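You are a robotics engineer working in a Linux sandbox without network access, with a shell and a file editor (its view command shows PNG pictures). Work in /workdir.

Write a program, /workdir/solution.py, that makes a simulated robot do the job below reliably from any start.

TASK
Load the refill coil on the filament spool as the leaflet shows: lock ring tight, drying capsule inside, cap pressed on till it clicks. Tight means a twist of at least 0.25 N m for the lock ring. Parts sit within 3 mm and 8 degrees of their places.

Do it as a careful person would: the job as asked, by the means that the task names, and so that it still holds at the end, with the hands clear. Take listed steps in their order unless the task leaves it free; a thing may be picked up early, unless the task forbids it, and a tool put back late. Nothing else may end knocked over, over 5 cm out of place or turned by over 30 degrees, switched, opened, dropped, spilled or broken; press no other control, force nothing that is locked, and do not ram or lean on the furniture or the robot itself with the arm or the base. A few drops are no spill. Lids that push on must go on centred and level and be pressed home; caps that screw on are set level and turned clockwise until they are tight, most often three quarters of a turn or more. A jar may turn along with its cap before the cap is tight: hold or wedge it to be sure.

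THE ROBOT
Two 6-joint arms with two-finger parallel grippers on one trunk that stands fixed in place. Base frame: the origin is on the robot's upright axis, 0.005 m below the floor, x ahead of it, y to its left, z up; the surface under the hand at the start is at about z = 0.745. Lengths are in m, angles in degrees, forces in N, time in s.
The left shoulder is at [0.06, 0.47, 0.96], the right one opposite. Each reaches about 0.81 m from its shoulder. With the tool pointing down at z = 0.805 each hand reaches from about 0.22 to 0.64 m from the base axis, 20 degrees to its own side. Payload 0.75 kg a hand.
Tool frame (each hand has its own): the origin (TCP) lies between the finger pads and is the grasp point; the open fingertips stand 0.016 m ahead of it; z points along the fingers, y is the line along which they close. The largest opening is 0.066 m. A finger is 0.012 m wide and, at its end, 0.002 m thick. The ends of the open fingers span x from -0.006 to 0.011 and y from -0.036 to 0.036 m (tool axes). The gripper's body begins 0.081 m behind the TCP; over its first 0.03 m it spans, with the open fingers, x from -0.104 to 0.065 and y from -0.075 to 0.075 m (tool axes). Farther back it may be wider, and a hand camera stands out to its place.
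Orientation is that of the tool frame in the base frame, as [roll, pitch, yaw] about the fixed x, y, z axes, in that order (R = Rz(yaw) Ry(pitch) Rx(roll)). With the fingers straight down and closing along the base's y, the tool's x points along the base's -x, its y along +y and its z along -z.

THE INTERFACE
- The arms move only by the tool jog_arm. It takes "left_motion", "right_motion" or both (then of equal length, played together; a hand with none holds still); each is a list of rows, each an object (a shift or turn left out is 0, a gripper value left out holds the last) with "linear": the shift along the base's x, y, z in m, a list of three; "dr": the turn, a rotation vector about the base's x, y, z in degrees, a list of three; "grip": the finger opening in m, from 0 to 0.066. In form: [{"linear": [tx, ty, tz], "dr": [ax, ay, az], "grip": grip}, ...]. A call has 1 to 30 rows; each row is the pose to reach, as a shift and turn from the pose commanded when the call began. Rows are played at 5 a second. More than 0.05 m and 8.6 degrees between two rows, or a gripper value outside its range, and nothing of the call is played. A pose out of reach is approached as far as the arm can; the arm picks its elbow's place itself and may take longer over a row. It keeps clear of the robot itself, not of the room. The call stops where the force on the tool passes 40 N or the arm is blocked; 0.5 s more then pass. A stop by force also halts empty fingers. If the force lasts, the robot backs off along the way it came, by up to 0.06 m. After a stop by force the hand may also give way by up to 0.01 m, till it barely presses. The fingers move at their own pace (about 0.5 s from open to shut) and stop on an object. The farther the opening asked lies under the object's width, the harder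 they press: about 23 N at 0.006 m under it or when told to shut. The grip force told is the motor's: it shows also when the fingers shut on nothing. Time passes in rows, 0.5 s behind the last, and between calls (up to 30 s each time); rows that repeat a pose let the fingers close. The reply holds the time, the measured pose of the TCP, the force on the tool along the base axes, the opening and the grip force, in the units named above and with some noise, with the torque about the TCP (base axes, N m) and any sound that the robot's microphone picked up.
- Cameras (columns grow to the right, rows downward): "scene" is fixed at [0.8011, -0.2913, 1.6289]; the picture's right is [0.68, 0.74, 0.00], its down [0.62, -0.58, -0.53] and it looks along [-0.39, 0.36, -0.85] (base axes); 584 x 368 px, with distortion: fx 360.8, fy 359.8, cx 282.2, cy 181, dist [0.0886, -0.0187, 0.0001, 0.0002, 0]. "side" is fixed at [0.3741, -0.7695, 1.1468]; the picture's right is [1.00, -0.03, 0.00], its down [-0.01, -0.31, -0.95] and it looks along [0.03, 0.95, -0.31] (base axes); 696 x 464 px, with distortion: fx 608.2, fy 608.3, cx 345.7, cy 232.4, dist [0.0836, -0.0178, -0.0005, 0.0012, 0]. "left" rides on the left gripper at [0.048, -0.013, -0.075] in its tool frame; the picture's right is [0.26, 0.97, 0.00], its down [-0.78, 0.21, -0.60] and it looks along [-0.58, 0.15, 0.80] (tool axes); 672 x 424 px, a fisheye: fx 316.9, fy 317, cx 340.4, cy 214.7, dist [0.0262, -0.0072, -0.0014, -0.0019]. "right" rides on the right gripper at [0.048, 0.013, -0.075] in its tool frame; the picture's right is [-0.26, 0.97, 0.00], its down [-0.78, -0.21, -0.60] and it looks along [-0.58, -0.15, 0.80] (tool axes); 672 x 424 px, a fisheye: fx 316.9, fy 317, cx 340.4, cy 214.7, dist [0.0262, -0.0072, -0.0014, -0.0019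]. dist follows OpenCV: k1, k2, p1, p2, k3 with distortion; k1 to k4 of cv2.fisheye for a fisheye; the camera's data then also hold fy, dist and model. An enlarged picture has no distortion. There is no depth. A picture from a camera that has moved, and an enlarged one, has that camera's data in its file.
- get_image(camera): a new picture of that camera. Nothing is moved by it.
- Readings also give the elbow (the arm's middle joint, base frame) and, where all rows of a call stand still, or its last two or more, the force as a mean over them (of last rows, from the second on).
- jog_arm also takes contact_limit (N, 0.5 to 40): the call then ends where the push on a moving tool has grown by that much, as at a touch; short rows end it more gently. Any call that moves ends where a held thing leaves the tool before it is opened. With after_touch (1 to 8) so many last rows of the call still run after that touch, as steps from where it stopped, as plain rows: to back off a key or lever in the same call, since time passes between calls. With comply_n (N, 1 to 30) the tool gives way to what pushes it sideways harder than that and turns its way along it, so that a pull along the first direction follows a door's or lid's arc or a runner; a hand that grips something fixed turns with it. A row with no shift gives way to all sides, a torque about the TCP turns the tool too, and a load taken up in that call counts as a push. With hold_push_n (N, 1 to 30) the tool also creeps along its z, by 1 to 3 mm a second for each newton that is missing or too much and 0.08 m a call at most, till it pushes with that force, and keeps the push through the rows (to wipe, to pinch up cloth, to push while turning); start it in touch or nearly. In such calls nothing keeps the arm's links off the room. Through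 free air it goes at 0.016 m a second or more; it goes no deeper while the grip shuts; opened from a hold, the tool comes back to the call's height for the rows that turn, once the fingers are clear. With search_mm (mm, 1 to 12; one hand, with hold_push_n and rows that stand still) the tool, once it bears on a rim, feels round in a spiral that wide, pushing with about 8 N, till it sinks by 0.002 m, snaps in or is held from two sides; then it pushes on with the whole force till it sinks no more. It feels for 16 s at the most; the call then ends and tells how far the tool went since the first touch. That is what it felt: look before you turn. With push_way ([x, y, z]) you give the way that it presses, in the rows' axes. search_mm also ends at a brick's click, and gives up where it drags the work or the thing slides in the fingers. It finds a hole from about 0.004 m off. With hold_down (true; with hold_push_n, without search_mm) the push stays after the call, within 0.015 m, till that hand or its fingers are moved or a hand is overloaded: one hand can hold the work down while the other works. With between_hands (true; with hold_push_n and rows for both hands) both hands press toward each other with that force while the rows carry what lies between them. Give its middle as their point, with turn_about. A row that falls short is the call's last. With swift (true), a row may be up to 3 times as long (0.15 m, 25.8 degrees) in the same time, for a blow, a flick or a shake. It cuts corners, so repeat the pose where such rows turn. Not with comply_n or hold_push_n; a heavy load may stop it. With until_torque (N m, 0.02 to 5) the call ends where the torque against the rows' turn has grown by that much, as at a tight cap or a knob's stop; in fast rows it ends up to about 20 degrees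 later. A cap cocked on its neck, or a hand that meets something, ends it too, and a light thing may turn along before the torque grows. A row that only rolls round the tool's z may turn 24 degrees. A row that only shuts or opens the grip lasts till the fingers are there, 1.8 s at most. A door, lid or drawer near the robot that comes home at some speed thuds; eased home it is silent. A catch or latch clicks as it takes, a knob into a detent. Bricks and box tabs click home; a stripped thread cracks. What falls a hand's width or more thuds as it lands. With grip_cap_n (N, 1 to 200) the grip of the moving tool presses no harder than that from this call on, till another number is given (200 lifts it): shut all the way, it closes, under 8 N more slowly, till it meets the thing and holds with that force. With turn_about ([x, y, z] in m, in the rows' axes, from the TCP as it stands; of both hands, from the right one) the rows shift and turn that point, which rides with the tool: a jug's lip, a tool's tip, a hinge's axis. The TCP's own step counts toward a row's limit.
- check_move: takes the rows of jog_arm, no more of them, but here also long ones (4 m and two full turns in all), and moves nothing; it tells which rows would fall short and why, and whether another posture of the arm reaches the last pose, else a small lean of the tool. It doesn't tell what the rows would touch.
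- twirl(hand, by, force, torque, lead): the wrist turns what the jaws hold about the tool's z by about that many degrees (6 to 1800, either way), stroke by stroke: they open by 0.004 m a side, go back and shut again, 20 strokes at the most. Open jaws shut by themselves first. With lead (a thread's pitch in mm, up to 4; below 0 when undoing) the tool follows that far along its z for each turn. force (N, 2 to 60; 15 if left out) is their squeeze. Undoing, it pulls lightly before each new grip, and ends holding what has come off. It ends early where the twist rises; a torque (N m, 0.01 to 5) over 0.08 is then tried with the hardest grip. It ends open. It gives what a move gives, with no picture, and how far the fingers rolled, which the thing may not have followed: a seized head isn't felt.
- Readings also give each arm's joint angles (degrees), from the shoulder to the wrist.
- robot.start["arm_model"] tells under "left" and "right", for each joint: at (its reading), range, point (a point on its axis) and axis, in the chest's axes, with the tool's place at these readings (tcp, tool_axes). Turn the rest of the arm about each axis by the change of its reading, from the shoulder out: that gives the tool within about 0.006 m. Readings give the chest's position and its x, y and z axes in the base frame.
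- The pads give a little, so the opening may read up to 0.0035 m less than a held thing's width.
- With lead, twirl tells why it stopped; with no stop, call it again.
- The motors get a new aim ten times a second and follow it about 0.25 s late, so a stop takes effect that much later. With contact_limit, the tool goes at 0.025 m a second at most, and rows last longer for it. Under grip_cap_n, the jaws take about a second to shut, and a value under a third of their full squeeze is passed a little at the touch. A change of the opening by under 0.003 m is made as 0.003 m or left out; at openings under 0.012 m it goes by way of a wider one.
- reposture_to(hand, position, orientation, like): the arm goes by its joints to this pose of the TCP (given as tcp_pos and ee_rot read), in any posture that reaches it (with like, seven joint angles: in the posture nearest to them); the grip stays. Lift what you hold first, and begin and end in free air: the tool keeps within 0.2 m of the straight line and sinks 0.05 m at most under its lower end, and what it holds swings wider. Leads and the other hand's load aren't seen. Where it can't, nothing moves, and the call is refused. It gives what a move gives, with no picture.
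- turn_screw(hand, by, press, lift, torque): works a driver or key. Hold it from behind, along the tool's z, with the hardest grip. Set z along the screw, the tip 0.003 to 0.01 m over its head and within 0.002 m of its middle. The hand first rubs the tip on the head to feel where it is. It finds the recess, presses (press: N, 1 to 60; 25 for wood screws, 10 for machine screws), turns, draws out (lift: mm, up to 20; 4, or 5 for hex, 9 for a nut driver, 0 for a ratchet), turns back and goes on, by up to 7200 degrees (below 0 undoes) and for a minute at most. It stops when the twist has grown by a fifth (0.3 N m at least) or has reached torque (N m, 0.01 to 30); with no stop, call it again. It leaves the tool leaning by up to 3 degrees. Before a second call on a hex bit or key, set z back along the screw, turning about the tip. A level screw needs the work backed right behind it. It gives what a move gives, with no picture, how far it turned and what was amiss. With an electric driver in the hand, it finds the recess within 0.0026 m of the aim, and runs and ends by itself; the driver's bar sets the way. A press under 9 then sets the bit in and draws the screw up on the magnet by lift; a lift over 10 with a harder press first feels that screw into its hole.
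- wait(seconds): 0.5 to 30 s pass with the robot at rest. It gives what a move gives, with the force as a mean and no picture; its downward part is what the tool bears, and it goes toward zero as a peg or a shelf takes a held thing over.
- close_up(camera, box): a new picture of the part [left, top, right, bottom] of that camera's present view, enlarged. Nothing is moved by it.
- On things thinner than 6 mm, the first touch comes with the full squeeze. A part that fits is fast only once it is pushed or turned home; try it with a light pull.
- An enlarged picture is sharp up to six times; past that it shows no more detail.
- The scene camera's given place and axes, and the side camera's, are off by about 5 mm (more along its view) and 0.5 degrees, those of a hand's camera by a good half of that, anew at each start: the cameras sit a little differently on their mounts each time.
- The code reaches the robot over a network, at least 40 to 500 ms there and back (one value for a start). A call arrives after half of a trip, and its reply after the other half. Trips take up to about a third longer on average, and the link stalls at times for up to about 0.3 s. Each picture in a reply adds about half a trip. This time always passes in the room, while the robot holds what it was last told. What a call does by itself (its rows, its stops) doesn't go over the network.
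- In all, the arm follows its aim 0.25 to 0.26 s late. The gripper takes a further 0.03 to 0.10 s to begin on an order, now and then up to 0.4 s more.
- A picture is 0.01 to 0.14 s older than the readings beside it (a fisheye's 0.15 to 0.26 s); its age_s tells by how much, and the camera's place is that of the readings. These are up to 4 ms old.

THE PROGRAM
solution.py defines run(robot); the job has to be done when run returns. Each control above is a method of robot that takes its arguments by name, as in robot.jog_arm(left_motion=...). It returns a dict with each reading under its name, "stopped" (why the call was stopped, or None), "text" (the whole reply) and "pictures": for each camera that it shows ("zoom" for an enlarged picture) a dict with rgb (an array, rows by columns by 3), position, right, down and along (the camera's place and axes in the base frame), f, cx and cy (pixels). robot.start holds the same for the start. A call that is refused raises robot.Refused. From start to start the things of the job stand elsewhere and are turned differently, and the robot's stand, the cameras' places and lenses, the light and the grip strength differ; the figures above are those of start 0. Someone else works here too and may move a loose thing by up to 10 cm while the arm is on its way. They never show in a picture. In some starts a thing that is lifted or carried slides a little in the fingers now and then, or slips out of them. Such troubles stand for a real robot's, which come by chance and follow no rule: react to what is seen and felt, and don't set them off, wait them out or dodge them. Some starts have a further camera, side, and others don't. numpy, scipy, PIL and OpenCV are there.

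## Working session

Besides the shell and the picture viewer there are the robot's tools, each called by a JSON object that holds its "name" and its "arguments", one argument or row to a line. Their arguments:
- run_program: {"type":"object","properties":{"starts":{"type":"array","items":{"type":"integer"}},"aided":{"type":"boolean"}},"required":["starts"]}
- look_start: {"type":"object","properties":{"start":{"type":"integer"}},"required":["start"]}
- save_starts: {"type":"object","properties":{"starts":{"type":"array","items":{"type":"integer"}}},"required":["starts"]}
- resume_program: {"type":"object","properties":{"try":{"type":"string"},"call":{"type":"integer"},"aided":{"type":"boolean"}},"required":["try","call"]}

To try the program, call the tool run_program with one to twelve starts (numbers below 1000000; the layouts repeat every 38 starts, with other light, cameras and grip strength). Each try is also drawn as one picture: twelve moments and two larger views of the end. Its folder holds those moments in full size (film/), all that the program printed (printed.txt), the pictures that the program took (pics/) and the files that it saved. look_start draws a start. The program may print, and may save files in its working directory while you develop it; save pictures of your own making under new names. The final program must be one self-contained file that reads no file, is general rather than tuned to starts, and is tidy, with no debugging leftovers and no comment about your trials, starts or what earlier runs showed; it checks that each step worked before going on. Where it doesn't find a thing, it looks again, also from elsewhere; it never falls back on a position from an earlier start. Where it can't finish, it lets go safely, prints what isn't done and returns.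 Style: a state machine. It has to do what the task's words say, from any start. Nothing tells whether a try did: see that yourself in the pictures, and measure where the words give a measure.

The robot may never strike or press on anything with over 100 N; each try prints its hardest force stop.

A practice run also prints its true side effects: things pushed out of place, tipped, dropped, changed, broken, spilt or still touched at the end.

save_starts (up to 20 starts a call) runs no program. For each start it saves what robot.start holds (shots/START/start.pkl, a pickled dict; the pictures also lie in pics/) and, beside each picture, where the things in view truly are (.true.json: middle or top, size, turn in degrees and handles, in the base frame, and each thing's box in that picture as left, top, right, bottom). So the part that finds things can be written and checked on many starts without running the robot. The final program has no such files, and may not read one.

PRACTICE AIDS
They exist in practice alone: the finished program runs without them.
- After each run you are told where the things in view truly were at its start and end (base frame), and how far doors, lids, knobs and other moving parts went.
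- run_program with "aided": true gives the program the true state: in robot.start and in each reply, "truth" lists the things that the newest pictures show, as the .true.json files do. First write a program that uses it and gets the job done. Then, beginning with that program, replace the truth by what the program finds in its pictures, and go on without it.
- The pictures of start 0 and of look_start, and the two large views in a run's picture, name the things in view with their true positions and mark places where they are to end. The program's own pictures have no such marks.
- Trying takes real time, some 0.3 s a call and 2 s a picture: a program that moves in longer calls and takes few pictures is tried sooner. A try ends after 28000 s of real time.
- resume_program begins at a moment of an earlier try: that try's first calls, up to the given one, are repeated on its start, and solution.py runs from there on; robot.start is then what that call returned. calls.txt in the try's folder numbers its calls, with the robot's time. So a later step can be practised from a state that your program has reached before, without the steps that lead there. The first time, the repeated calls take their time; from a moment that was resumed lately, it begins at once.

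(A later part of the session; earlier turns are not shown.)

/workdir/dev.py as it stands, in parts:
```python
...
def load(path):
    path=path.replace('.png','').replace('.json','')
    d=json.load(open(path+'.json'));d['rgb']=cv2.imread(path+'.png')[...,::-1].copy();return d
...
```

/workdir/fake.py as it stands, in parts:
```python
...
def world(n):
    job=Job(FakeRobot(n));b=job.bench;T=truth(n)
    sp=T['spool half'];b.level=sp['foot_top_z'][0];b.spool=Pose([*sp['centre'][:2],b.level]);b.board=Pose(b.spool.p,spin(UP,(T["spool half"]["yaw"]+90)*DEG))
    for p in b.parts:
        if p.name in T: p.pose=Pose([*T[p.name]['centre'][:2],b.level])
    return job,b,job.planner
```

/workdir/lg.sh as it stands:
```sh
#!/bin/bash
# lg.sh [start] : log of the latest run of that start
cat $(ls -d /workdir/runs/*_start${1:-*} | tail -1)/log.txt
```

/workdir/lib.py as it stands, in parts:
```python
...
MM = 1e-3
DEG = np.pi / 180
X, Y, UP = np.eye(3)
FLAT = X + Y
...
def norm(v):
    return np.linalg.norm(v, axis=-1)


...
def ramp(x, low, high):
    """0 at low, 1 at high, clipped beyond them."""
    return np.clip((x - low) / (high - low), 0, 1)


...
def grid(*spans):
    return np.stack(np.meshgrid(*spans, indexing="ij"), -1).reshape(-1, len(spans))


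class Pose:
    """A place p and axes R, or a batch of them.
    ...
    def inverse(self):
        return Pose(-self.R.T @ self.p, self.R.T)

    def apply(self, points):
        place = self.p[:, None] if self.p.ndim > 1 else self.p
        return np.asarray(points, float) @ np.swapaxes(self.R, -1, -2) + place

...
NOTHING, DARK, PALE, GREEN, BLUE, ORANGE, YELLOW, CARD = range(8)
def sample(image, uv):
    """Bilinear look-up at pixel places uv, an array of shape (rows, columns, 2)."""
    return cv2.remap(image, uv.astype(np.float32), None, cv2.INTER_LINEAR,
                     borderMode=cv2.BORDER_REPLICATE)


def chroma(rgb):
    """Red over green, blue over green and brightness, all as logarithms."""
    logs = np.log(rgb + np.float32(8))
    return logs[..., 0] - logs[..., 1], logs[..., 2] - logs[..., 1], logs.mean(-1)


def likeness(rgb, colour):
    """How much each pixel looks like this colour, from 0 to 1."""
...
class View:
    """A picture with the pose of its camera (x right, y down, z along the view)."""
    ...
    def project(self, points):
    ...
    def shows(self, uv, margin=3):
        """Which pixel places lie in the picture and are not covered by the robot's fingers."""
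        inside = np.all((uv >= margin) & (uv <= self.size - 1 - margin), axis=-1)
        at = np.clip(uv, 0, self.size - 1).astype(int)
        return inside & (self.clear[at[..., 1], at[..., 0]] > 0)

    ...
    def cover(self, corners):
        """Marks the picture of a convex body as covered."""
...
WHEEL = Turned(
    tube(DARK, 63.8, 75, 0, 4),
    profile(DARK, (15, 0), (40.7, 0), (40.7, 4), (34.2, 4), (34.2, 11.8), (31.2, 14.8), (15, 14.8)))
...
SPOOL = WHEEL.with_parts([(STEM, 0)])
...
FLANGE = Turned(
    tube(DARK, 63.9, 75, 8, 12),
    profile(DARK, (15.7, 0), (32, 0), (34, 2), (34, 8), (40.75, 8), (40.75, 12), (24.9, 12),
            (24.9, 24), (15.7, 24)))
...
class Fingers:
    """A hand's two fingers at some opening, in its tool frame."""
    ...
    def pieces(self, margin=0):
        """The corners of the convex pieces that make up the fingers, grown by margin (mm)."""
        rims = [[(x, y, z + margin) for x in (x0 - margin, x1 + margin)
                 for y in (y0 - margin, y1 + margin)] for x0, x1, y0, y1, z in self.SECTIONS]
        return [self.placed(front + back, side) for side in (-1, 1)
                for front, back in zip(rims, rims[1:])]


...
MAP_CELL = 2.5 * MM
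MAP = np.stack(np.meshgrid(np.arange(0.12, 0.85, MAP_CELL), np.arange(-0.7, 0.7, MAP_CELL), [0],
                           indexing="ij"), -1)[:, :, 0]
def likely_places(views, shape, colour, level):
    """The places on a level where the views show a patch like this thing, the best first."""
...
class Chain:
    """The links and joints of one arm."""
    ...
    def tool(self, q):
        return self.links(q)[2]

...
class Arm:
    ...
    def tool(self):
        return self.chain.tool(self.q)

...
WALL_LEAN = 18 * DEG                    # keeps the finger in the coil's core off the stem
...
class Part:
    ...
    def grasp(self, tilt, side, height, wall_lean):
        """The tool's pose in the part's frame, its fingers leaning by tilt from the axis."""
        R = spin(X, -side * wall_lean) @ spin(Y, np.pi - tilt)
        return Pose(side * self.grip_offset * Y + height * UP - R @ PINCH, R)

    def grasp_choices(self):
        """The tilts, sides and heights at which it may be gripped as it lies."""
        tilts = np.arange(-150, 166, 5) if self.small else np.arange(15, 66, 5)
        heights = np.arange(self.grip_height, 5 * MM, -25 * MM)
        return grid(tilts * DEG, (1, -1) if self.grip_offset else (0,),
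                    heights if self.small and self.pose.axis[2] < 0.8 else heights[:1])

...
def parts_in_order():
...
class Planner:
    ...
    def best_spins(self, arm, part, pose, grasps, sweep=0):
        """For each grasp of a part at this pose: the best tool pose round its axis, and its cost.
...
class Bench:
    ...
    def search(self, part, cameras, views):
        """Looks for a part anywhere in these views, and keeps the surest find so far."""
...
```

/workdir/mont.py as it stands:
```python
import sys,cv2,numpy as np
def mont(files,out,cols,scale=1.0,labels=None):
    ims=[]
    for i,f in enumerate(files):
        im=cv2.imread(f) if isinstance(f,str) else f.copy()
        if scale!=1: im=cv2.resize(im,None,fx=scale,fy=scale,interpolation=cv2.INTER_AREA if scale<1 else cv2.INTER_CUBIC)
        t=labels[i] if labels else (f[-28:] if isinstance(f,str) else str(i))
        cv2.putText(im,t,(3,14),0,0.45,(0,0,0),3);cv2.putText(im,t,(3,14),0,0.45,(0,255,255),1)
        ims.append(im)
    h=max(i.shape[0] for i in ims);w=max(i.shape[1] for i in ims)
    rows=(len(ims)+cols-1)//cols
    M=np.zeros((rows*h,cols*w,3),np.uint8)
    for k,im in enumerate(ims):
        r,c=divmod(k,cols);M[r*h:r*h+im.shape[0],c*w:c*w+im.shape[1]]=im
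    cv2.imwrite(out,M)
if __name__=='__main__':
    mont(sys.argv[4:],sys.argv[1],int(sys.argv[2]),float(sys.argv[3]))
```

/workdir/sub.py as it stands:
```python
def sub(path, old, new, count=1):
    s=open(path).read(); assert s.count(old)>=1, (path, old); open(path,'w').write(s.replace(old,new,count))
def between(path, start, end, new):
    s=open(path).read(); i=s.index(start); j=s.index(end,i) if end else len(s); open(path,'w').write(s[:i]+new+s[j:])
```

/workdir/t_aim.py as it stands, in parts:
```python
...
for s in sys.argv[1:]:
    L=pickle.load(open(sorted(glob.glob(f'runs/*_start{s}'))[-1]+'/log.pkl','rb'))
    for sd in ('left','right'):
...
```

View /workdir/tmp/m1.png

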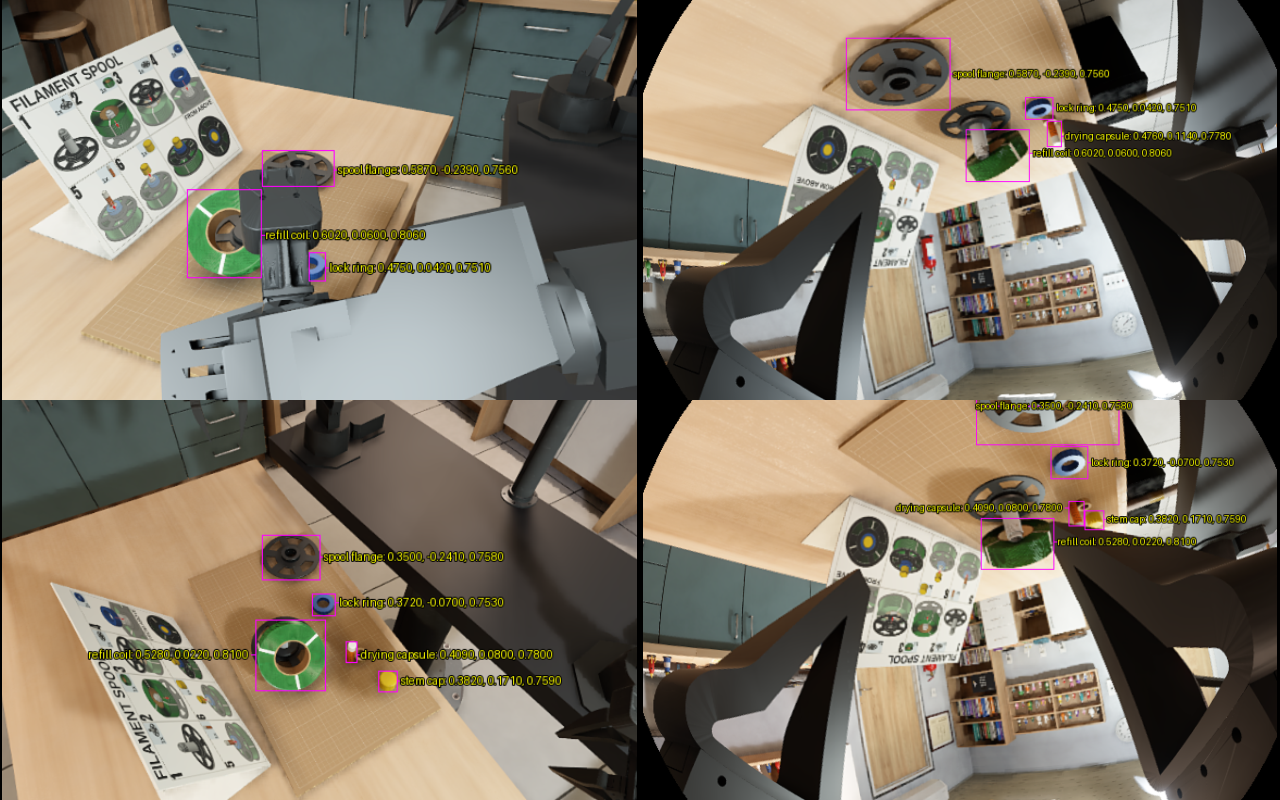

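```bash
cd /workdir && cat t_plan6.py; cat fake.py | head -40; ./lg.sh 191 | grep -B12 "SETBACK neither" | grep -E "flange|##" | cut -c1-170
```

```text
from fake import *
for n in range(28):
    job,b,pl=world(n);out=[]
    for k,part in enumerate(b.parts):
        b.mounted=b.parts[:k]
        try:
            m=pl.transfer(part);out.append('%s%.1f%s'%(m.arm.side[0],m.cost,' stop %s'%(b.board.local(m.stopover.p)[:2]/MM) if m.stopover else ''))
        except Setback: out.append('FAIL')
    print(n,' | '.join(out),flush=True)
from lib import *
from dev import *
class FakeRobot:
    class Refused(Exception): pass
    def __init__(s,n): s.start=start(n)
def world(n):
    job=Job(FakeRobot(n));b=job.bench;T=truth(n)
    sp=T['spool half'];b.level=sp['foot_top_z'][0];b.spool=Pose([*sp['centre'][:2],b.level]);b.board=Pose(b.spool.p,spin(UP,(T["spool half"]["yaw"]+90)*DEG))
    for p in b.parts:
        if p.name in T: p.pose=Pose([*T[p.name]['centre'][:2],b.level])
    return job,b,job.planner
162 ## release
165 ## inspect
167 ## next_part
167 ## plan
167 #### SETBACK neither hand can get at the spool flange
```

```bash
cd /workdir && ./lg.sh 191 | awk '$1<167' | grep -E "search spool fl|calib " | tail -5 | cut -c1-170; cat > t_plan7.py <<'E'
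from fake import *
import sys
# reach maps: which places of each part can be picked up
job,b,pl=world(0)
for k in map(int,sys.argv[1]):
    part=b.parts[k]; b.mounted=b.parts[:k]; keep=part.pose
    for o in b.parts:
        if o is not part: o.pose=None
    arm=b.arms[1]; out=[]
    for r in np.r_[0.2,0.25,0.3,np.arange(0.64,0.82,0.02)]:
        part.pose=Pose([0.06+r*np.cos(0.3),-0.47+r*np.sin(0.3),b.level])
        ch=part.grasp_choices(); g=[part.grasp(*c,WALL_LEAN) for c in ch]
        c,t=pl.best_spins(arm,part,part.pose,g)
        out.append('%.2f:%.1f@%d'%(r,c.min(),ch[c.argmin()][0]/DEG))
    print(part.name,' '.join(out))
E
python3 t_plan7.py 01234
```

```text
118   f065 search spool flange sup 0.46 n 167 col 0.51 err 7.93 p [ 443.75 -485.8   766.45] lean [  1.43 -25.32] T [0.634, -0.141, 0.76] 0 116.0
129   f074 search spool flange sup 0.10 n 29 col 1.00 err 4.26 p [ 209.01 -203.97  779.57] lean [-3.27  2.54] T [0.634, -0.141, 0.76] 0 116.0
130   f075 search spool flange sup 0.04 n 11 col 0.81 err 4.30 p [547.94 375.99 747.61] lean [-4.03 -2.69] T [0.634, -0.141, 0.76] 0 116.0
131   f076 search spool flange sup 0.09 n 38 col 0.92 err 1.50 p [316.08 -34.26 779.47] lean [ -7.47 -30.01] T [0.634, -0.141, 0.76] 0 116.0
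134   f077 search spool flange sup 0.67 n 191 col 0.88 err 5.78 p [743.16 275.07 765.31] lean [-25.16  -0.57] T [0.634, -0.141, 0.76] 0 116.0
refill coil 0.20:0.3@14 0.25:0.3@14 0.30:0.2@14 0.64:0.0@25 0.66:0.0@29 0.68:0.1@35 0.70:0.2@35 0.72:0.4@40 0.74:0.9@45 0.76:3.1@55 0.78:inf@14 0.80:inf@14
spool flange 0.20:1.1@14 0.25:0.5@14 0.30:0.3@14 0.64:0.0@35 0.66:0.1@35 0.68:0.2@40 0.70:0.4@45 0.72:0.8@50 0.74:3.8@55 0.76:inf@14 0.78:inf@14 0.80:inf@14
lock ring 0.20:0.0@-29 0.25:0.0@-29 0.30:0.0@-29 0.64:0.1@35 0.66:0.2@35 0.68:0.3@40 0.70:0.6@45 0.72:1.1@50 0.74:inf@-150 0.76:inf@-150 0.78:inf@-150 0.80:inf@-150
drying capsule 0.20:0.0@-45 0.25:0.0@-40 0.30:0.0@-29 0.64:0.0@29 0.66:0.0@35 0.68:0.0@40 0.70:0.1@45 0.72:0.3@50 0.74:0.8@55 0.76:3.8@59 0.78:inf@-150 0.80:inf@-150
stem cap 0.20:0.0@-29 0.25:0.0@-29 0.30:0.0@-29 0.64:0.0@35 0.66:0.1@35 0.68:0.3@40 0.70:0.5@45 0.72:0.9@50 0.74:4.8@55 0.76:inf@-150 0.78:inf@-150 0.80:inf@-150
```

```bash
cd /workdir && ./lg.sh 191 | awk '$1<135' | grep -E "search|## (locate|plan)|SETB" | cut -c1-150 | sed 's/ sup / /; s/ err / e/; s/search //; s/ T .*//'
```

```text
 59 ## locate
 66   f031 refill coil 0.84 n 335 col 0.77 e1.18 p [528.67 281.22 748.7 ] lean [ 0.15 -0.74]
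 66   f032 refill coil 0.87 n 463 col 0.69 e0.31 p [527.48 283.16 748.22] lean [0.13 0.05]
 66   f033 refill coil 0.94 n 300 col 0.50 e2.27 p [525.3  285.39 750.76] lean [ 0.22 -0.06]
 68   f034 spool flange 0.09 n 58 col 0.89 e4.59 p [ 148.09 -244.92  739.65] lean [-14.59  18.42]
 68   f035 spool flange 0.10 n 40 col 0.83 e4.84 p [ 142.18 -264.62  744.32] lean [16.72  2.13]
 69   f036 spool flange 0.22 n 133 col 0.84 e3.30 p [458.87 352.08 753.44] lean [  3.29 -35.62]
 70   f037 spool flange 0.40 n 167 col 0.93 e4.51 p [175.61 309.56 724.7 ] lean [-1.19 13.48]
 73   f038 lock ring 0.47 n 80 col 0.45 e4.91 p [445.93  62.89 748.11] lean [-0.2 -1. ]
 73   f039 lock ring 0.99 n 232 col 0.65 e1.17 p [445.66  63.93 749.71] lean [ 0.   -0.06]
 73   f040 lock ring 0.96 n 142 col 0.91 e1.71 p [446.8   66.24 747.64] lean [-0.54  0.27]
 75   f041 drying capsule 0.37 n 35 col 0.18 e6.22 p [464.05 117.54 750.98] lean [-0.33 -0.31]
 75   f042 drying capsule 0.90 n 123 col 0.90 e2.05 p [462.49 130.5  747.12] lean [-0.21  0.81]
 78   f043 stem cap 0.38 n 42 col 0.18 e6.59 p [365.29  45.08 754.42] lean [ 25.24 -28.77]
 78   f044 stem cap 0.96 n 143 col 0.99 e1.27 p [375.56  44.45 746.76] lean [-0.22  0.29]
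 78   f045 stem cap 0.99 n 152 col 0.82 e1.45 p [375.61  54.39 746.74] lean [-0.1 -0.1]
 81   f046 spool flange 0.11 n 51 col 0.96 e1.49 p [301.56 -34.69 779.91] lean [  6.52 -27.89]
 82   f047 spool flange 0.08 n 27 col 1.00 e3.30 p [ 201.22 -173.27  772.64] lean [  9.82 -19.93]
 83   f048 spool flange 0.71 n 546 col 0.96 e0.48 p [ 627.26 -137.71  749.82] lean [ 0.02 -0.08]
 83 ## plan
 90   f053 refill coil 0.89 n 482 col 0.65 e0.14 p [526.98 285.83 749.72] lean [ 0.02 -0.06]
103 #### SETBACK test drop refill coil: [-22. 141.  19.] 0
106 ## locate
114   f059 refill coil 0.83 n 350 col 0.77 e1.23 p [557.19 219.22 747.54] lean [ 0.23 -0.57]
114   f060 refill coil 0.89 n 495 col 0.64 e0.36 p [556.62 221.62 748.43] lean [0.09 0.21]
114   f061 refill coil 0.95 n 422 col 0.48 e1.50 p [555.38 225.87 749.32] lean [ 0.13 -0.05]
116   f062 spool flange 0.07 n 43 col 0.82 e3.72 p [ 145.78 -266.62  750.05] lean [-7.21 12.22]
116   f063 spool flange 0.07 n 30 col 0.82 e5.58 p [ 146.69 -250.95  738.83] lean [2.45 2.94]
117   f064 spool flange 0.20 n 95 col 0.97 e5.66 p [160.31 322.52 752.64] lean [-7.44 -3.24]
118   f065 spool flange 0.46 n 167 col 0.51 e7.93 p [ 443.75 -485.8   766.45] lean [  1.43 -25.32]
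121   f066 lock ring 0.56 n 95 col 0.57 e4.58 p [445.86  63.11 748.39] lean [ 0.14 -1.1 ]
121   f067 lock ring 0.98 n 233 col 0.65 e1.17 p [445.84  63.33 749.47] lean [ 0.01 -0.06]
121   f068 lock ring 0.95 n 143 col 0.91 e1.70 p [446.8   65.78 747.45] lean [-0.57  0.29]
123   f069 drying capsule 0.73 n 70 col 0.67 e5.18 p [462.18 129.08 745.91] lean [0.06 0.28]
123   f070 drying capsule 0.89 n 124 col 0.91 e2.03 p [462.77 130.29 747.21] lean [-0.22  0.75]
126   f071 stem cap 0.23 n 28 col 0.20 e6.50 p [374.89  48.27 747.87] lean [ 0.19 -0.74]
126   f072 stem cap 0.97 n 147 col 0.99 e1.26 p [375.78  44.51 747.07] lean [-0.18  0.28]
126   f073 stem cap 1.00 n 153 col 0.80 e1.43 p [375.43  53.19 747.11] lean [-0.09 -0.14]
129   f074 spool flange 0.10 n 29 col 1.00 e4.26 p [ 209.01 -203.97  779.57] lean [-3.27  2.54]
130   f075 spool flange 0.04 n 11 col 0.81 e4.30 p [547.94 375.99 747.61] lean [-4.03 -2.69]
131   f076 spool flange 0.09 n 38 col 0.92 e1.50 p [316.08 -34.26 779.47] lean [ -7.47 -30.01]
134   f077 spool flange 0.67 n 191 col 0.88 e5.78 p [743.16 275.07 765.31] lean [-25.16  -0.57]
134 ## plan
```

```bash
cd /workdir && ls runs/034_start191/pics | head -70 | tr '\n' ' '; cat t_cert.py | head -30; cat dev.py | head -40
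```

```text
000_left.json 000_left.png 000_right.json 000_right.png 000_scene.json 000_scene.png 000_side.json 000_side.png 009_scene.json 009_scene.png 010_zoom.json 010_zoom.png 013_left.json 013_left.png 014_zoom.json 014_zoom.png 015_zoom.json 015_zoom.png 017_left.json 017_left.png 018_zoom.json 018_zoom.png 020_zoom.json 020_zoom.png 023_left.json 023_left.png 024_zoom.json 024_zoom.png 025_zoom.json 025_zoom.png 027_left.json 027_left.png 028_left.json 028_left.png 030_zoom.json 030_zoom.png 032_left.json 032_left.png 033_left.json 033_left.png 034_zoom.json 034_zoom.png 041_right.json 041_right.png 042_zoom.json 042_zoom.png 043_zoom.json 043_zoom.png 046_right.json 046_right.png 047_zoom.json 047_zoom.png 048_zoom.json 048_zoom.png 051_right.json 051_right.png 052_zoom.json 052_zoom.png 053_zoom.json 053_zoom.png 055_right.json 055_right.png 056_zoom.json 056_zoom.png 057_zoom.json 057_zoom.png 060_right.json 060_right.png 061_zoom.json 061_zoom.png import re,glob,sys,numpy as np
rows={}
for d in sorted(glob.glob('runs/%s_start*'%sys.argv[1])):
    for l in open(d+'/log.txt'):
        m=re.search(r'(f\d+) search (.*?) sup (\S+) n (\d+) col (\S+) err (\S+) p \[(.*?)\] lean \[(.*?)\] T \[(.*?)\]',l)
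        if m:
            p=np.array(m[7].split(),float);t=np.array(m[9].split(','),float)*1e3
            sup,n,col=float(m[3]),int(m[4]),float(m[5])
            cert=sup*np.clip((col-.05)/.3,0,1)*min(n/30,1)
            rows.setdefault(m[2],[]).append((np.hypot(*(p-t)[:2])<18,cert,sup,col,n,d.split('start')[1]+':'+m[1],np.hypot(*np.array(m[8].split(),float))))
for k,v in rows.items():
    print(k)
    T=sorted([r for r in v if r[0]],key=lambda r:r[1]);F=sorted([r for r in v if not r[0]],key=lambda r:-r[1])
    f=lambda r:'%.2f(s%.2f c%.2f n%d %s l%.0f)'%r[1:]
    print('  true low',len(T),' '.join(map(f,T[:7])),'| median sup %.2f col %.2f'%tuple(np.median([r[2:4] for r in T],0)), 'min col of good %.2f'%min(r[3] for r in T if r[2]>.62))
    print('  false high',len(F),' '.join(map(f,F[:6])))
import json,pickle,numpy as np,cv2,glob,os
from mont import mont
def truth(s):
    T={}
    for c in ['scene','left','right','side']:
        f=f'shots/{s}/pics/000_{c}.true.json'
        if os.path.exists(f):
            for t in json.load(open(f))['things']: T[t['name']]=t
    return T
def start(s): return pickle.load(open(f'shots/{s}/start.pkl','rb'))
def load(path):
    path=path.replace('.png','').replace('.json','')
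    d=json.load(open(path+'.json'));d['rgb']=cv2.imread(path+'.png')[...,::-1].copy();return d
np.set_printoptions(precision=2,suppress=True,linewidth=200)
def draw(view,f,im=None,k=0):
    if im is None:
        im=np.clip(view.rgb[...,::-1],0,255).astype(np.uint8).copy()
        e=cv2.morphologyEx(view.clear,cv2.MORPH_GRADIENT,np.ones((2,2),np.uint8));im[e>0]=(255,255,0)
    if not hasattr(f,'debug'): return im
    probes,found,off,pred=f.debug
    if k>=len(probes): return im
    a=sum(p.count for p in probes[:k]);p=probes[k]
    for uv,ac,ok,m in zip(p.uv,p.across,found[a:],pred[a:]):
        cv2.circle(im,tuple(np.round((uv+ac*m)*8).astype(int)),10,(0,255,0) if ok else (255,0,255),-1,cv2.LINE_AA,3)
    return im
def dims(sh,fits,anchors=()):
    V=np.unique(np.vstack(sh.outlines)[:,:2],axis=0);rs=np.unique(V[:,0]);zs=np.unique(V[:,1]);nd=len(rs)+len(zs)
    n=nd+6*len(fits);H=np.zeros((n,n));b=np.zeros(n)
    for k,f in enumerate(fits):
        probes,found,off,pred=f.debug;p=probes[0];L=f.pose.local(p.points)*1e3;r=np.hypot(L[:,0],L[:,1])
        ri=abs(r[:,None]-rs).argmin(1);zi=abs(L[:,2,None]-zs).argmin(1)
        out=np.c_[L[:,:2]/r[:,None],0*r]@f.pose.R.T
        J=np.zeros((len(r),n));i=np.arange(len(r))
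        J[i,ri]=(p.slopes[:,:3]*out).sum(1)*1e-3;J[i,len(rs)+zi]=p.slopes[:,:3]@f.pose.axis*1e-3
        J[:,nd+6*k:nd+6*k+6]=p.slopes*1e-3
        w=p.strength.max(1)*(p.strength.max(1)>.3)/(1+((off-pred)/2)**2)
        H+=(J.T*w)@J;b+=(J.T*w)@off
    pr=np.r_[np.full(nd,1/.3**2),np.full(n-nd,1e-5)]
    for kind,val in anchors: pr[abs(rs-val).argmin() if kind=='r' else len(rs)+abs(zs-val).argmin()]=1e6
    C=np.linalg.inv(H+np.diag(pr));x=C@b;s=np.sqrt(np.diag(C))
```

```bash
cd /workdir && cat > t_map.py <<'E'
from lib import *
from dev import *
import re,sys
def first_views(d):
    """whole views of the three lookouts at the first locate (second run of scene,left,right)"""
    fs=sorted(glob.glob(d+'/pics/*.png'),key=lambda f:int(os.path.basename(f).split('_')[0]))
    k=[os.path.basename(f)[:-4].split('_')[1] for f in fs]
    idx=[i for i in range(4,len(k)-2) if k[i:i+3]==['scene','left','right']]
    if len(idx)<2: return None
    i=idx[1]
    log=open(d+'/log.txt').read()
    L=pickle.load(open(d+'/log.pkl','rb'))
    c0=int(re.search(r'(\d+) ## locate',log)[1])
    sp=np.array(re.findall(r'calib \[(.*?)\]',log)[-1].split(),float)*MM
    views=[View(load(f)) for f in fs[i:i+3]]
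    for v,sd in zip(views[1:],('left','right')):
        side,aim,read,off,r,c=[e for e in L if e[0]==sd and e[5]<=c0][-1]
        off=[e for e in L if e[0]==sd][-1][3]
        ch=Chain((0.06,0.47 if sd=='left' else -0.47,0.96)); tool=ch.tool(read+off)
        v.pose=tool@ch.tool(read).inverse()@v.pose
        for piece in Fingers(0.066).pieces(margin=1): v.cover(tool.apply(piece))
    T={}
    for m in re.finditer(r'search (.*?) sup .* T \[(.*?)\]',log): T.setdefault(m[1],np.array(m[2].split(','),float))
    return views,sp,T
if __name__=='__main__':
    views,sp,T=first_views(sys.argv[1])
    rows=[]
    for v in views:
        uv=v.project(MAP+UP*(sp[2]+0.011)); sh=v.shows(uv)
        a=sample(v.rgb,uv)*sh[...,None]; b=sample(likeness(v.rgb,DARK),uv)*sh*255
        rows.append(np.hstack([a[...,::-1],np.repeat(b[...,None],3,2)]))
    cv2.imwrite('tmp/m1.png',np.vstack(rows).clip(0,255).astype(np.uint8))
    print(likely_places(views,FLANGE,DARK,sp[2]+0.011)[:8],T['spool flange'])
E
python3 t_map.py runs/034_start191
```

```text
[[ 0.58  0.09  0.  ]
 [ 0.12 -0.26  0.  ]
 [ 0.39  0.34  0.  ]
 [ 0.44 -0.45  0.  ]
 [ 0.47  0.39  0.  ]
 [ 0.12 -0.6   0.  ]
 [ 0.14  0.34  0.  ]
 [ 0.63 -0.14  0.  ]] [ 0.63 -0.14  0.76]
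```

View /workdir/tmp/m1.png

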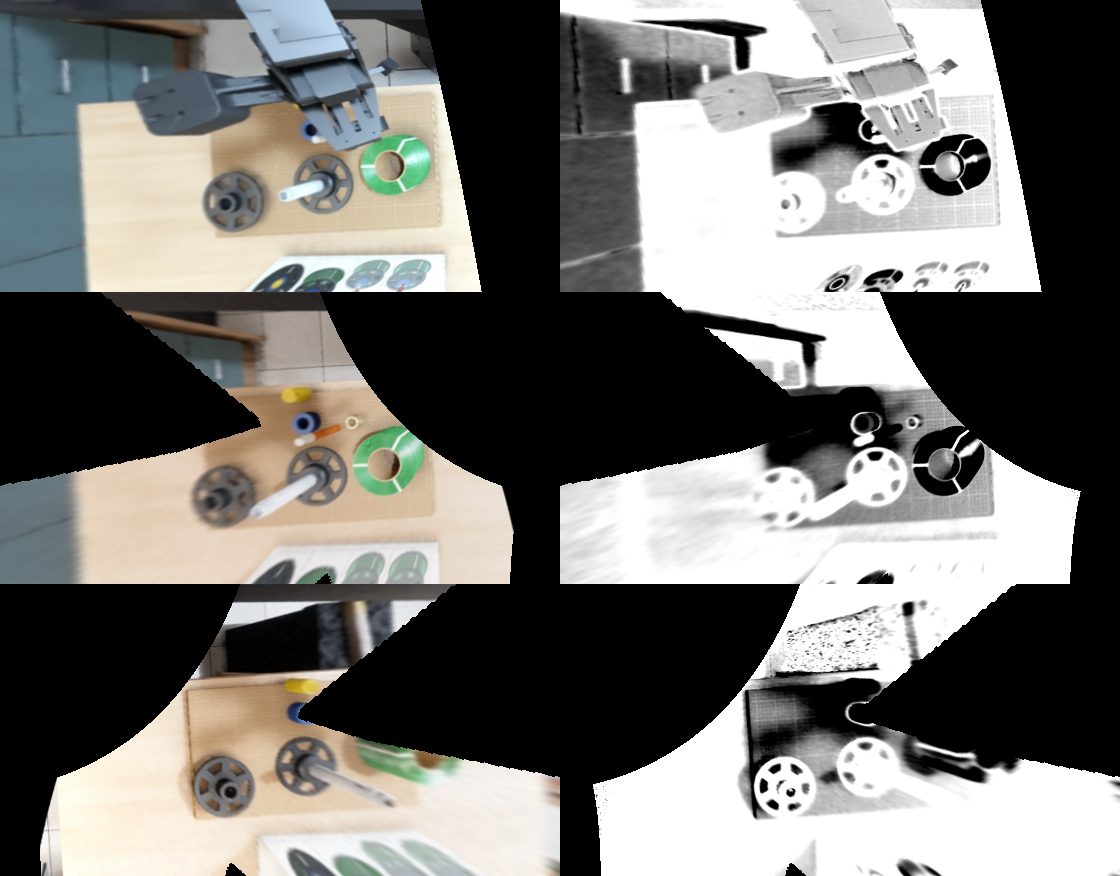

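```bash
cd /workdir && cat > t_rank0.py <<'E'
from t_map import *
D=[]
for d in sorted(glob.glob('runs/02[5-9]_*')+glob.glob('runs/03[0-4]_*')):
    try: r=first_views(d)
    except Exception as e: r=None
    if r and len(r[2])==5:
        views,sp,T=r
        log=open(d+'/log.txt').read()
        t0=np.array(re.search(r'stack sup .* T \[(.*?)\]',log)[1].split(','),float)
        for v in views: v.rgb=v.rgb.astype(np.float16)
        D.append((d[5:],views,sp,{k:(v-t0+sp)*FLAT for k,v in T.items()}))
pickle.dump(D,open('tmp/rank.pkl','wb'));print(len(D))
E
python3 t_rank0.py; cat > t_rank.py <<'E'
from lib import *
import lib,pickle,collections
D=pickle.load(open('tmp/rank.pkl','rb'))
for _,views,_,_ in D:
    for v in views: v.rgb=v.rgb.astype(np.float32)
def bench(f,which=range(6)):
    parts=parts_in_order()
    for k in which:
      for sub in ((0,1,2),(0,),(1,),(2,)) if k in (1,5) else ((0,1,2),):
        ranks=[];bad=[]
        for name,views,sp,T in D:
            vs=[views[i] for i in sub]
            if k==5: P=f(vs,WHEEL,DARK,sp[2]+4*MM);t=sp*FLAT
            else:
                p=parts[k];P=f(vs,p.shape,p.colour,sp[2]+p.patch);t=T[p.name]
                if k==1: P=P[norm(P-sp*FLAT)>1.3*SPOOL.radius]
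            hit=np.nonzero(norm(P-t)<0.025)[0];r=min(hit[0],5) if len(hit) else 9
            ranks.append(r)
            if r>(2 if k<5 else 4): bad.append(name.replace('_start',':'))
        print('spool' if k==5 else parts[k].name,sub,sorted(collections.Counter(map(int,ranks)).items()),bad[:6] if len(sub)==3 or (k==5 and sub==(0,)) else '')
if __name__=='__main__': bench(likely_places)
E
python3 t_rank.py
```

```text
74
refill coil (0, 1, 2) [(0, 58), (1, 4), (9, 12)] ['025:57', '025:58', '025:59', '025:63', '025:64', '025:65']
spool flange (0, 1, 2) [(0, 67), (1, 1), (2, 2), (5, 1), (9, 3)] ['026:77', '026:98', '034:191', '034:192']
spool flange (0,) [(0, 55), (1, 7), (3, 2), (5, 1), (9, 9)] 
spool flange (1,) [(0, 20), (1, 3), (2, 3), (3, 1), (5, 6), (9, 41)] 
spool flange (2,) [(0, 66), (1, 1), (4, 1), (5, 1), (9, 5)] 
lock ring (0, 1, 2) [(0, 73), (9, 1)] ['028:98']
drying capsule (0, 1, 2) [(0, 61), (1, 12), (9, 1)] ['025:63']
stem cap (0, 1, 2) [(0, 73), (9, 1)] ['030:132']
spool (0, 1, 2) [(0, 33), (1, 34), (2, 2), (4, 1), (5, 1), (9, 3)] ['025:59', '026:77', '026:92', '026:98']
spool (0,) [(0, 15), (1, 35), (2, 1), (3, 2), (4, 1), (5, 3), (9, 17)] ['025:59', '025:63', '026:77', '026:92', '026:94', '026:98']
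spool (1,) [(0, 52), (1, 8), (2, 2), (3, 2), (4, 1), (5, 4), (9, 5)] 
spool (2,) [(0, 16), (1, 45), (2, 3), (3, 1), (5, 5), (9, 4)] 
```

```bash
cd /workdir && python3 - <<'E'
from sub import *
sub('t_map.py','''    if len(idx)<2: return None
    i=idx[1]
    log=open(d+'/log.txt').read()
''','''    log=open(d+'/log.txt').read()
    i=idx[1 if 'work board' in log else 0]
''')
E
python3 t_rank0.py; python3 t_rank.py; cat > t_rank2.py <<'E'
from t_rank import *
def make(kind,win):
  def f(views, shape, colour, level):
    total, count = 0, 0
    for view in views:
        uv = view.project(MAP + UP * level)
        shown = view.shows(uv)
        like=sample(likeness(view.rgb, colour), uv)
        light=sample(chroma(view.rgb)[2],uv)
        ref=np.percentile(light[shown],75) if shown.any() else 0
        if kind==1: like=like*ramp(light-ref,-0.15,-0.6)
        if kind==2: like=(0.5+0.5*like)*ramp(light-ref,-0.15,-0.7)
        if kind==3: like=like*ramp(light,5.3,4.7)
        total, count = total + shown * like, count + shown
    off = norm(grid(range(-40, 41), range(-40, 41))).reshape(81, 81) * MAP_CELL
    inside = (shape.section == colour).any(0).take((off / shape.CELL).astype(int), mode="clip")
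    outside = np.abs(off - max(shape.radius + 15 * MM, 45 * MM)) < 8 * MM
    m=total / np.maximum(count, 1)
    score = cv2.filter2D(m, -1, inside / inside.sum() - outside / outside.sum())
    if win:
        w=(off>45*MM)&(off<60*MM)
        score=score+win*cv2.filter2D(m, -1, inside / inside.sum() - w / w.sum())
    peaks = (score > 0.12) & (score == ndimage.maximum_filter(score, 31))
    return MAP[peaks][np.argsort(-score[peaks])]
  return f
for kind,win in ((1,0),(2,0),(3,0),(1,1)):
    print('==',kind,win); bench(make(kind,win),(1,5))
E
python3 t_rank2.py
```

```text
79
refill coil (0, 1, 2) [(0, 75), (1, 4)] []
spool flange (0, 1, 2) [(0, 74), (1, 1), (2, 2), (5, 1), (9, 1)] ['034:191', '034:192']
spool flange (0,) [(0, 59), (1, 7), (2, 1), (3, 2), (5, 1), (9, 9)] 
spool flange (1,) [(0, 24), (1, 5), (2, 2), (3, 1), (5, 6), (9, 41)] 
spool flange (2,) [(0, 71), (1, 1), (4, 1), (5, 2), (9, 4)] 
lock ring (0, 1, 2) [(0, 78), (9, 1)] ['028:98']
drying capsule (0, 1, 2) [(0, 66), (1, 10), (2, 1), (9, 2)] ['025:63', '026:85']
stem cap (0, 1, 2) [(0, 77), (1, 1), (9, 1)] ['030:132']
spool (0, 1, 2) [(0, 38), (1, 39), (2, 2)] []
spool (0,) [(0, 15), (1, 40), (2, 3), (3, 3), (4, 1), (5, 3), (9, 14)] ['026:92', '026:94', '026:98', '027:94', '028:92', '028:94']
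spool (1,) [(0, 63), (1, 7), (2, 3), (3, 1), (4, 1), (5, 4)] 
spool (2,) [(0, 18), (1, 53), (2, 2), (3, 1), (5, 4), (9, 1)] 
== 1 0
spool flange (0, 1, 2) [(0, 72), (1, 3), (2, 2), (3, 1), (9, 1)] ['026:100', '034:192']
spool flange (0,) [(0, 54), (1, 9), (2, 3), (3, 2), (4, 1), (5, 1), (9, 9)] 
spool flange (1,) [(0, 38), (1, 4), (2, 2), (3, 1), (4, 1), (5, 1), (9, 32)] 
spool flange (2,) [(0, 71), (1, 1), (2, 1), (5, 2), (9, 4)] 
spool (0, 1, 2) [(0, 18), (1, 49), (2, 12)] []
spool (0,) [(0, 4), (1, 41), (2, 7), (3, 4), (4, 1), (5, 8), (9, 14)] ['025:63', '026:79', '026:85', '026:92', '026:94', '026:96']
spool (1,) [(0, 46), (1, 25), (2, 3), (3, 4), (9, 1)] 
spool (2,) [(0, 22), (1, 52), (2, 2), (5, 2), (9, 1)] 
== 2 0
spool flange (0, 1, 2) [(0, 60), (1, 14), (2, 1), (3, 3), (4, 1)] ['026:100', '028:100', '029:121', '030:126']
spool flange (0,) [(0, 53), (1, 7), (2, 1), (3, 3), (4, 3), (9, 12)] 
spool flange (1,) [(0, 38), (3, 1), (9, 40)] 
spool flange (2,) [(0, 72), (4, 1), (9, 6)] 
spool (0, 1, 2) [(0, 20), (1, 37), (2, 16), (3, 6)] []
spool (0,) [(0, 9), (1, 28), (2, 13), (4, 3), (5, 12), (9, 14)] ['025:63', '026:79', '026:85', '026:92', '026:94', '026:96']
spool (1,) [(0, 46), (1, 24), (2, 2), (4, 1), (5, 1), (9, 5)] 
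spool (2,) [(0, 19), (1, 52), (2, 3), (4, 1), (9, 4)] 
== 3 0
spool flange (0, 1, 2) [(0, 73), (1, 3), (2, 1), (3, 1), (9, 1)] ['026:100', '034:192']
spool flange (0,) [(0, 55), (1, 10), (2, 1), (3, 2), (4, 1), (5, 1), (9, 9)] 
spool flange (1,) [(0, 36), (1, 4), (2, 1), (4, 2), (5, 2), (9, 34)] 
spool flange (2,) [(0, 71), (1, 1), (3, 1), (5, 2), (9, 4)] 
spool (0, 1, 2) [(0, 25), (1, 43), (2, 10), (3, 1)] []
spool (0,) [(0, 7), (1, 41), (2, 9), (3, 2), (4, 2), (5, 5), (9, 13)] ['026:92', '026:94', '026:98', '027:94', '028:92', '028:94']
spool (1,) [(0, 50), (1, 21), (2, 3), (3, 3), (4, 1), (9, 1)] 
spool (2,) [(0, 25), (1, 49), (2, 1), (3, 1), (5, 2), (9, 1)] 
== 1 1
spool flange (0, 1, 2) [(0, 72), (1, 5), (3, 1), (9, 1)] ['030:136', '034:192']
spool flange (0,) [(0, 64), (1, 3), (2, 2), (3, 1), (5, 2), (9, 7)] 
spool flange (1,) [(0, 42), (1, 1), (2, 1), (5, 1), (9, 34)] 
spool flange (2,) [(0, 72), (2, 1), (5, 3), (9, 3)] 
spool (0, 1, 2) [(0, 31), (1, 45), (2, 2), (3, 1)] []
spool (0,) [(0, 10), (1, 44), (2, 3), (3, 4), (4, 2), (5, 2), (9, 14)] ['026:85', '026:92', '026:94', '026:98', '027:94', '028:92']
spool (1,) [(0, 71), (1, 3), (5, 1), (9, 4)] 
spool (2,) [(0, 22), (1, 52), (2, 2), (3, 1), (5, 1), (9, 1)] 
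```

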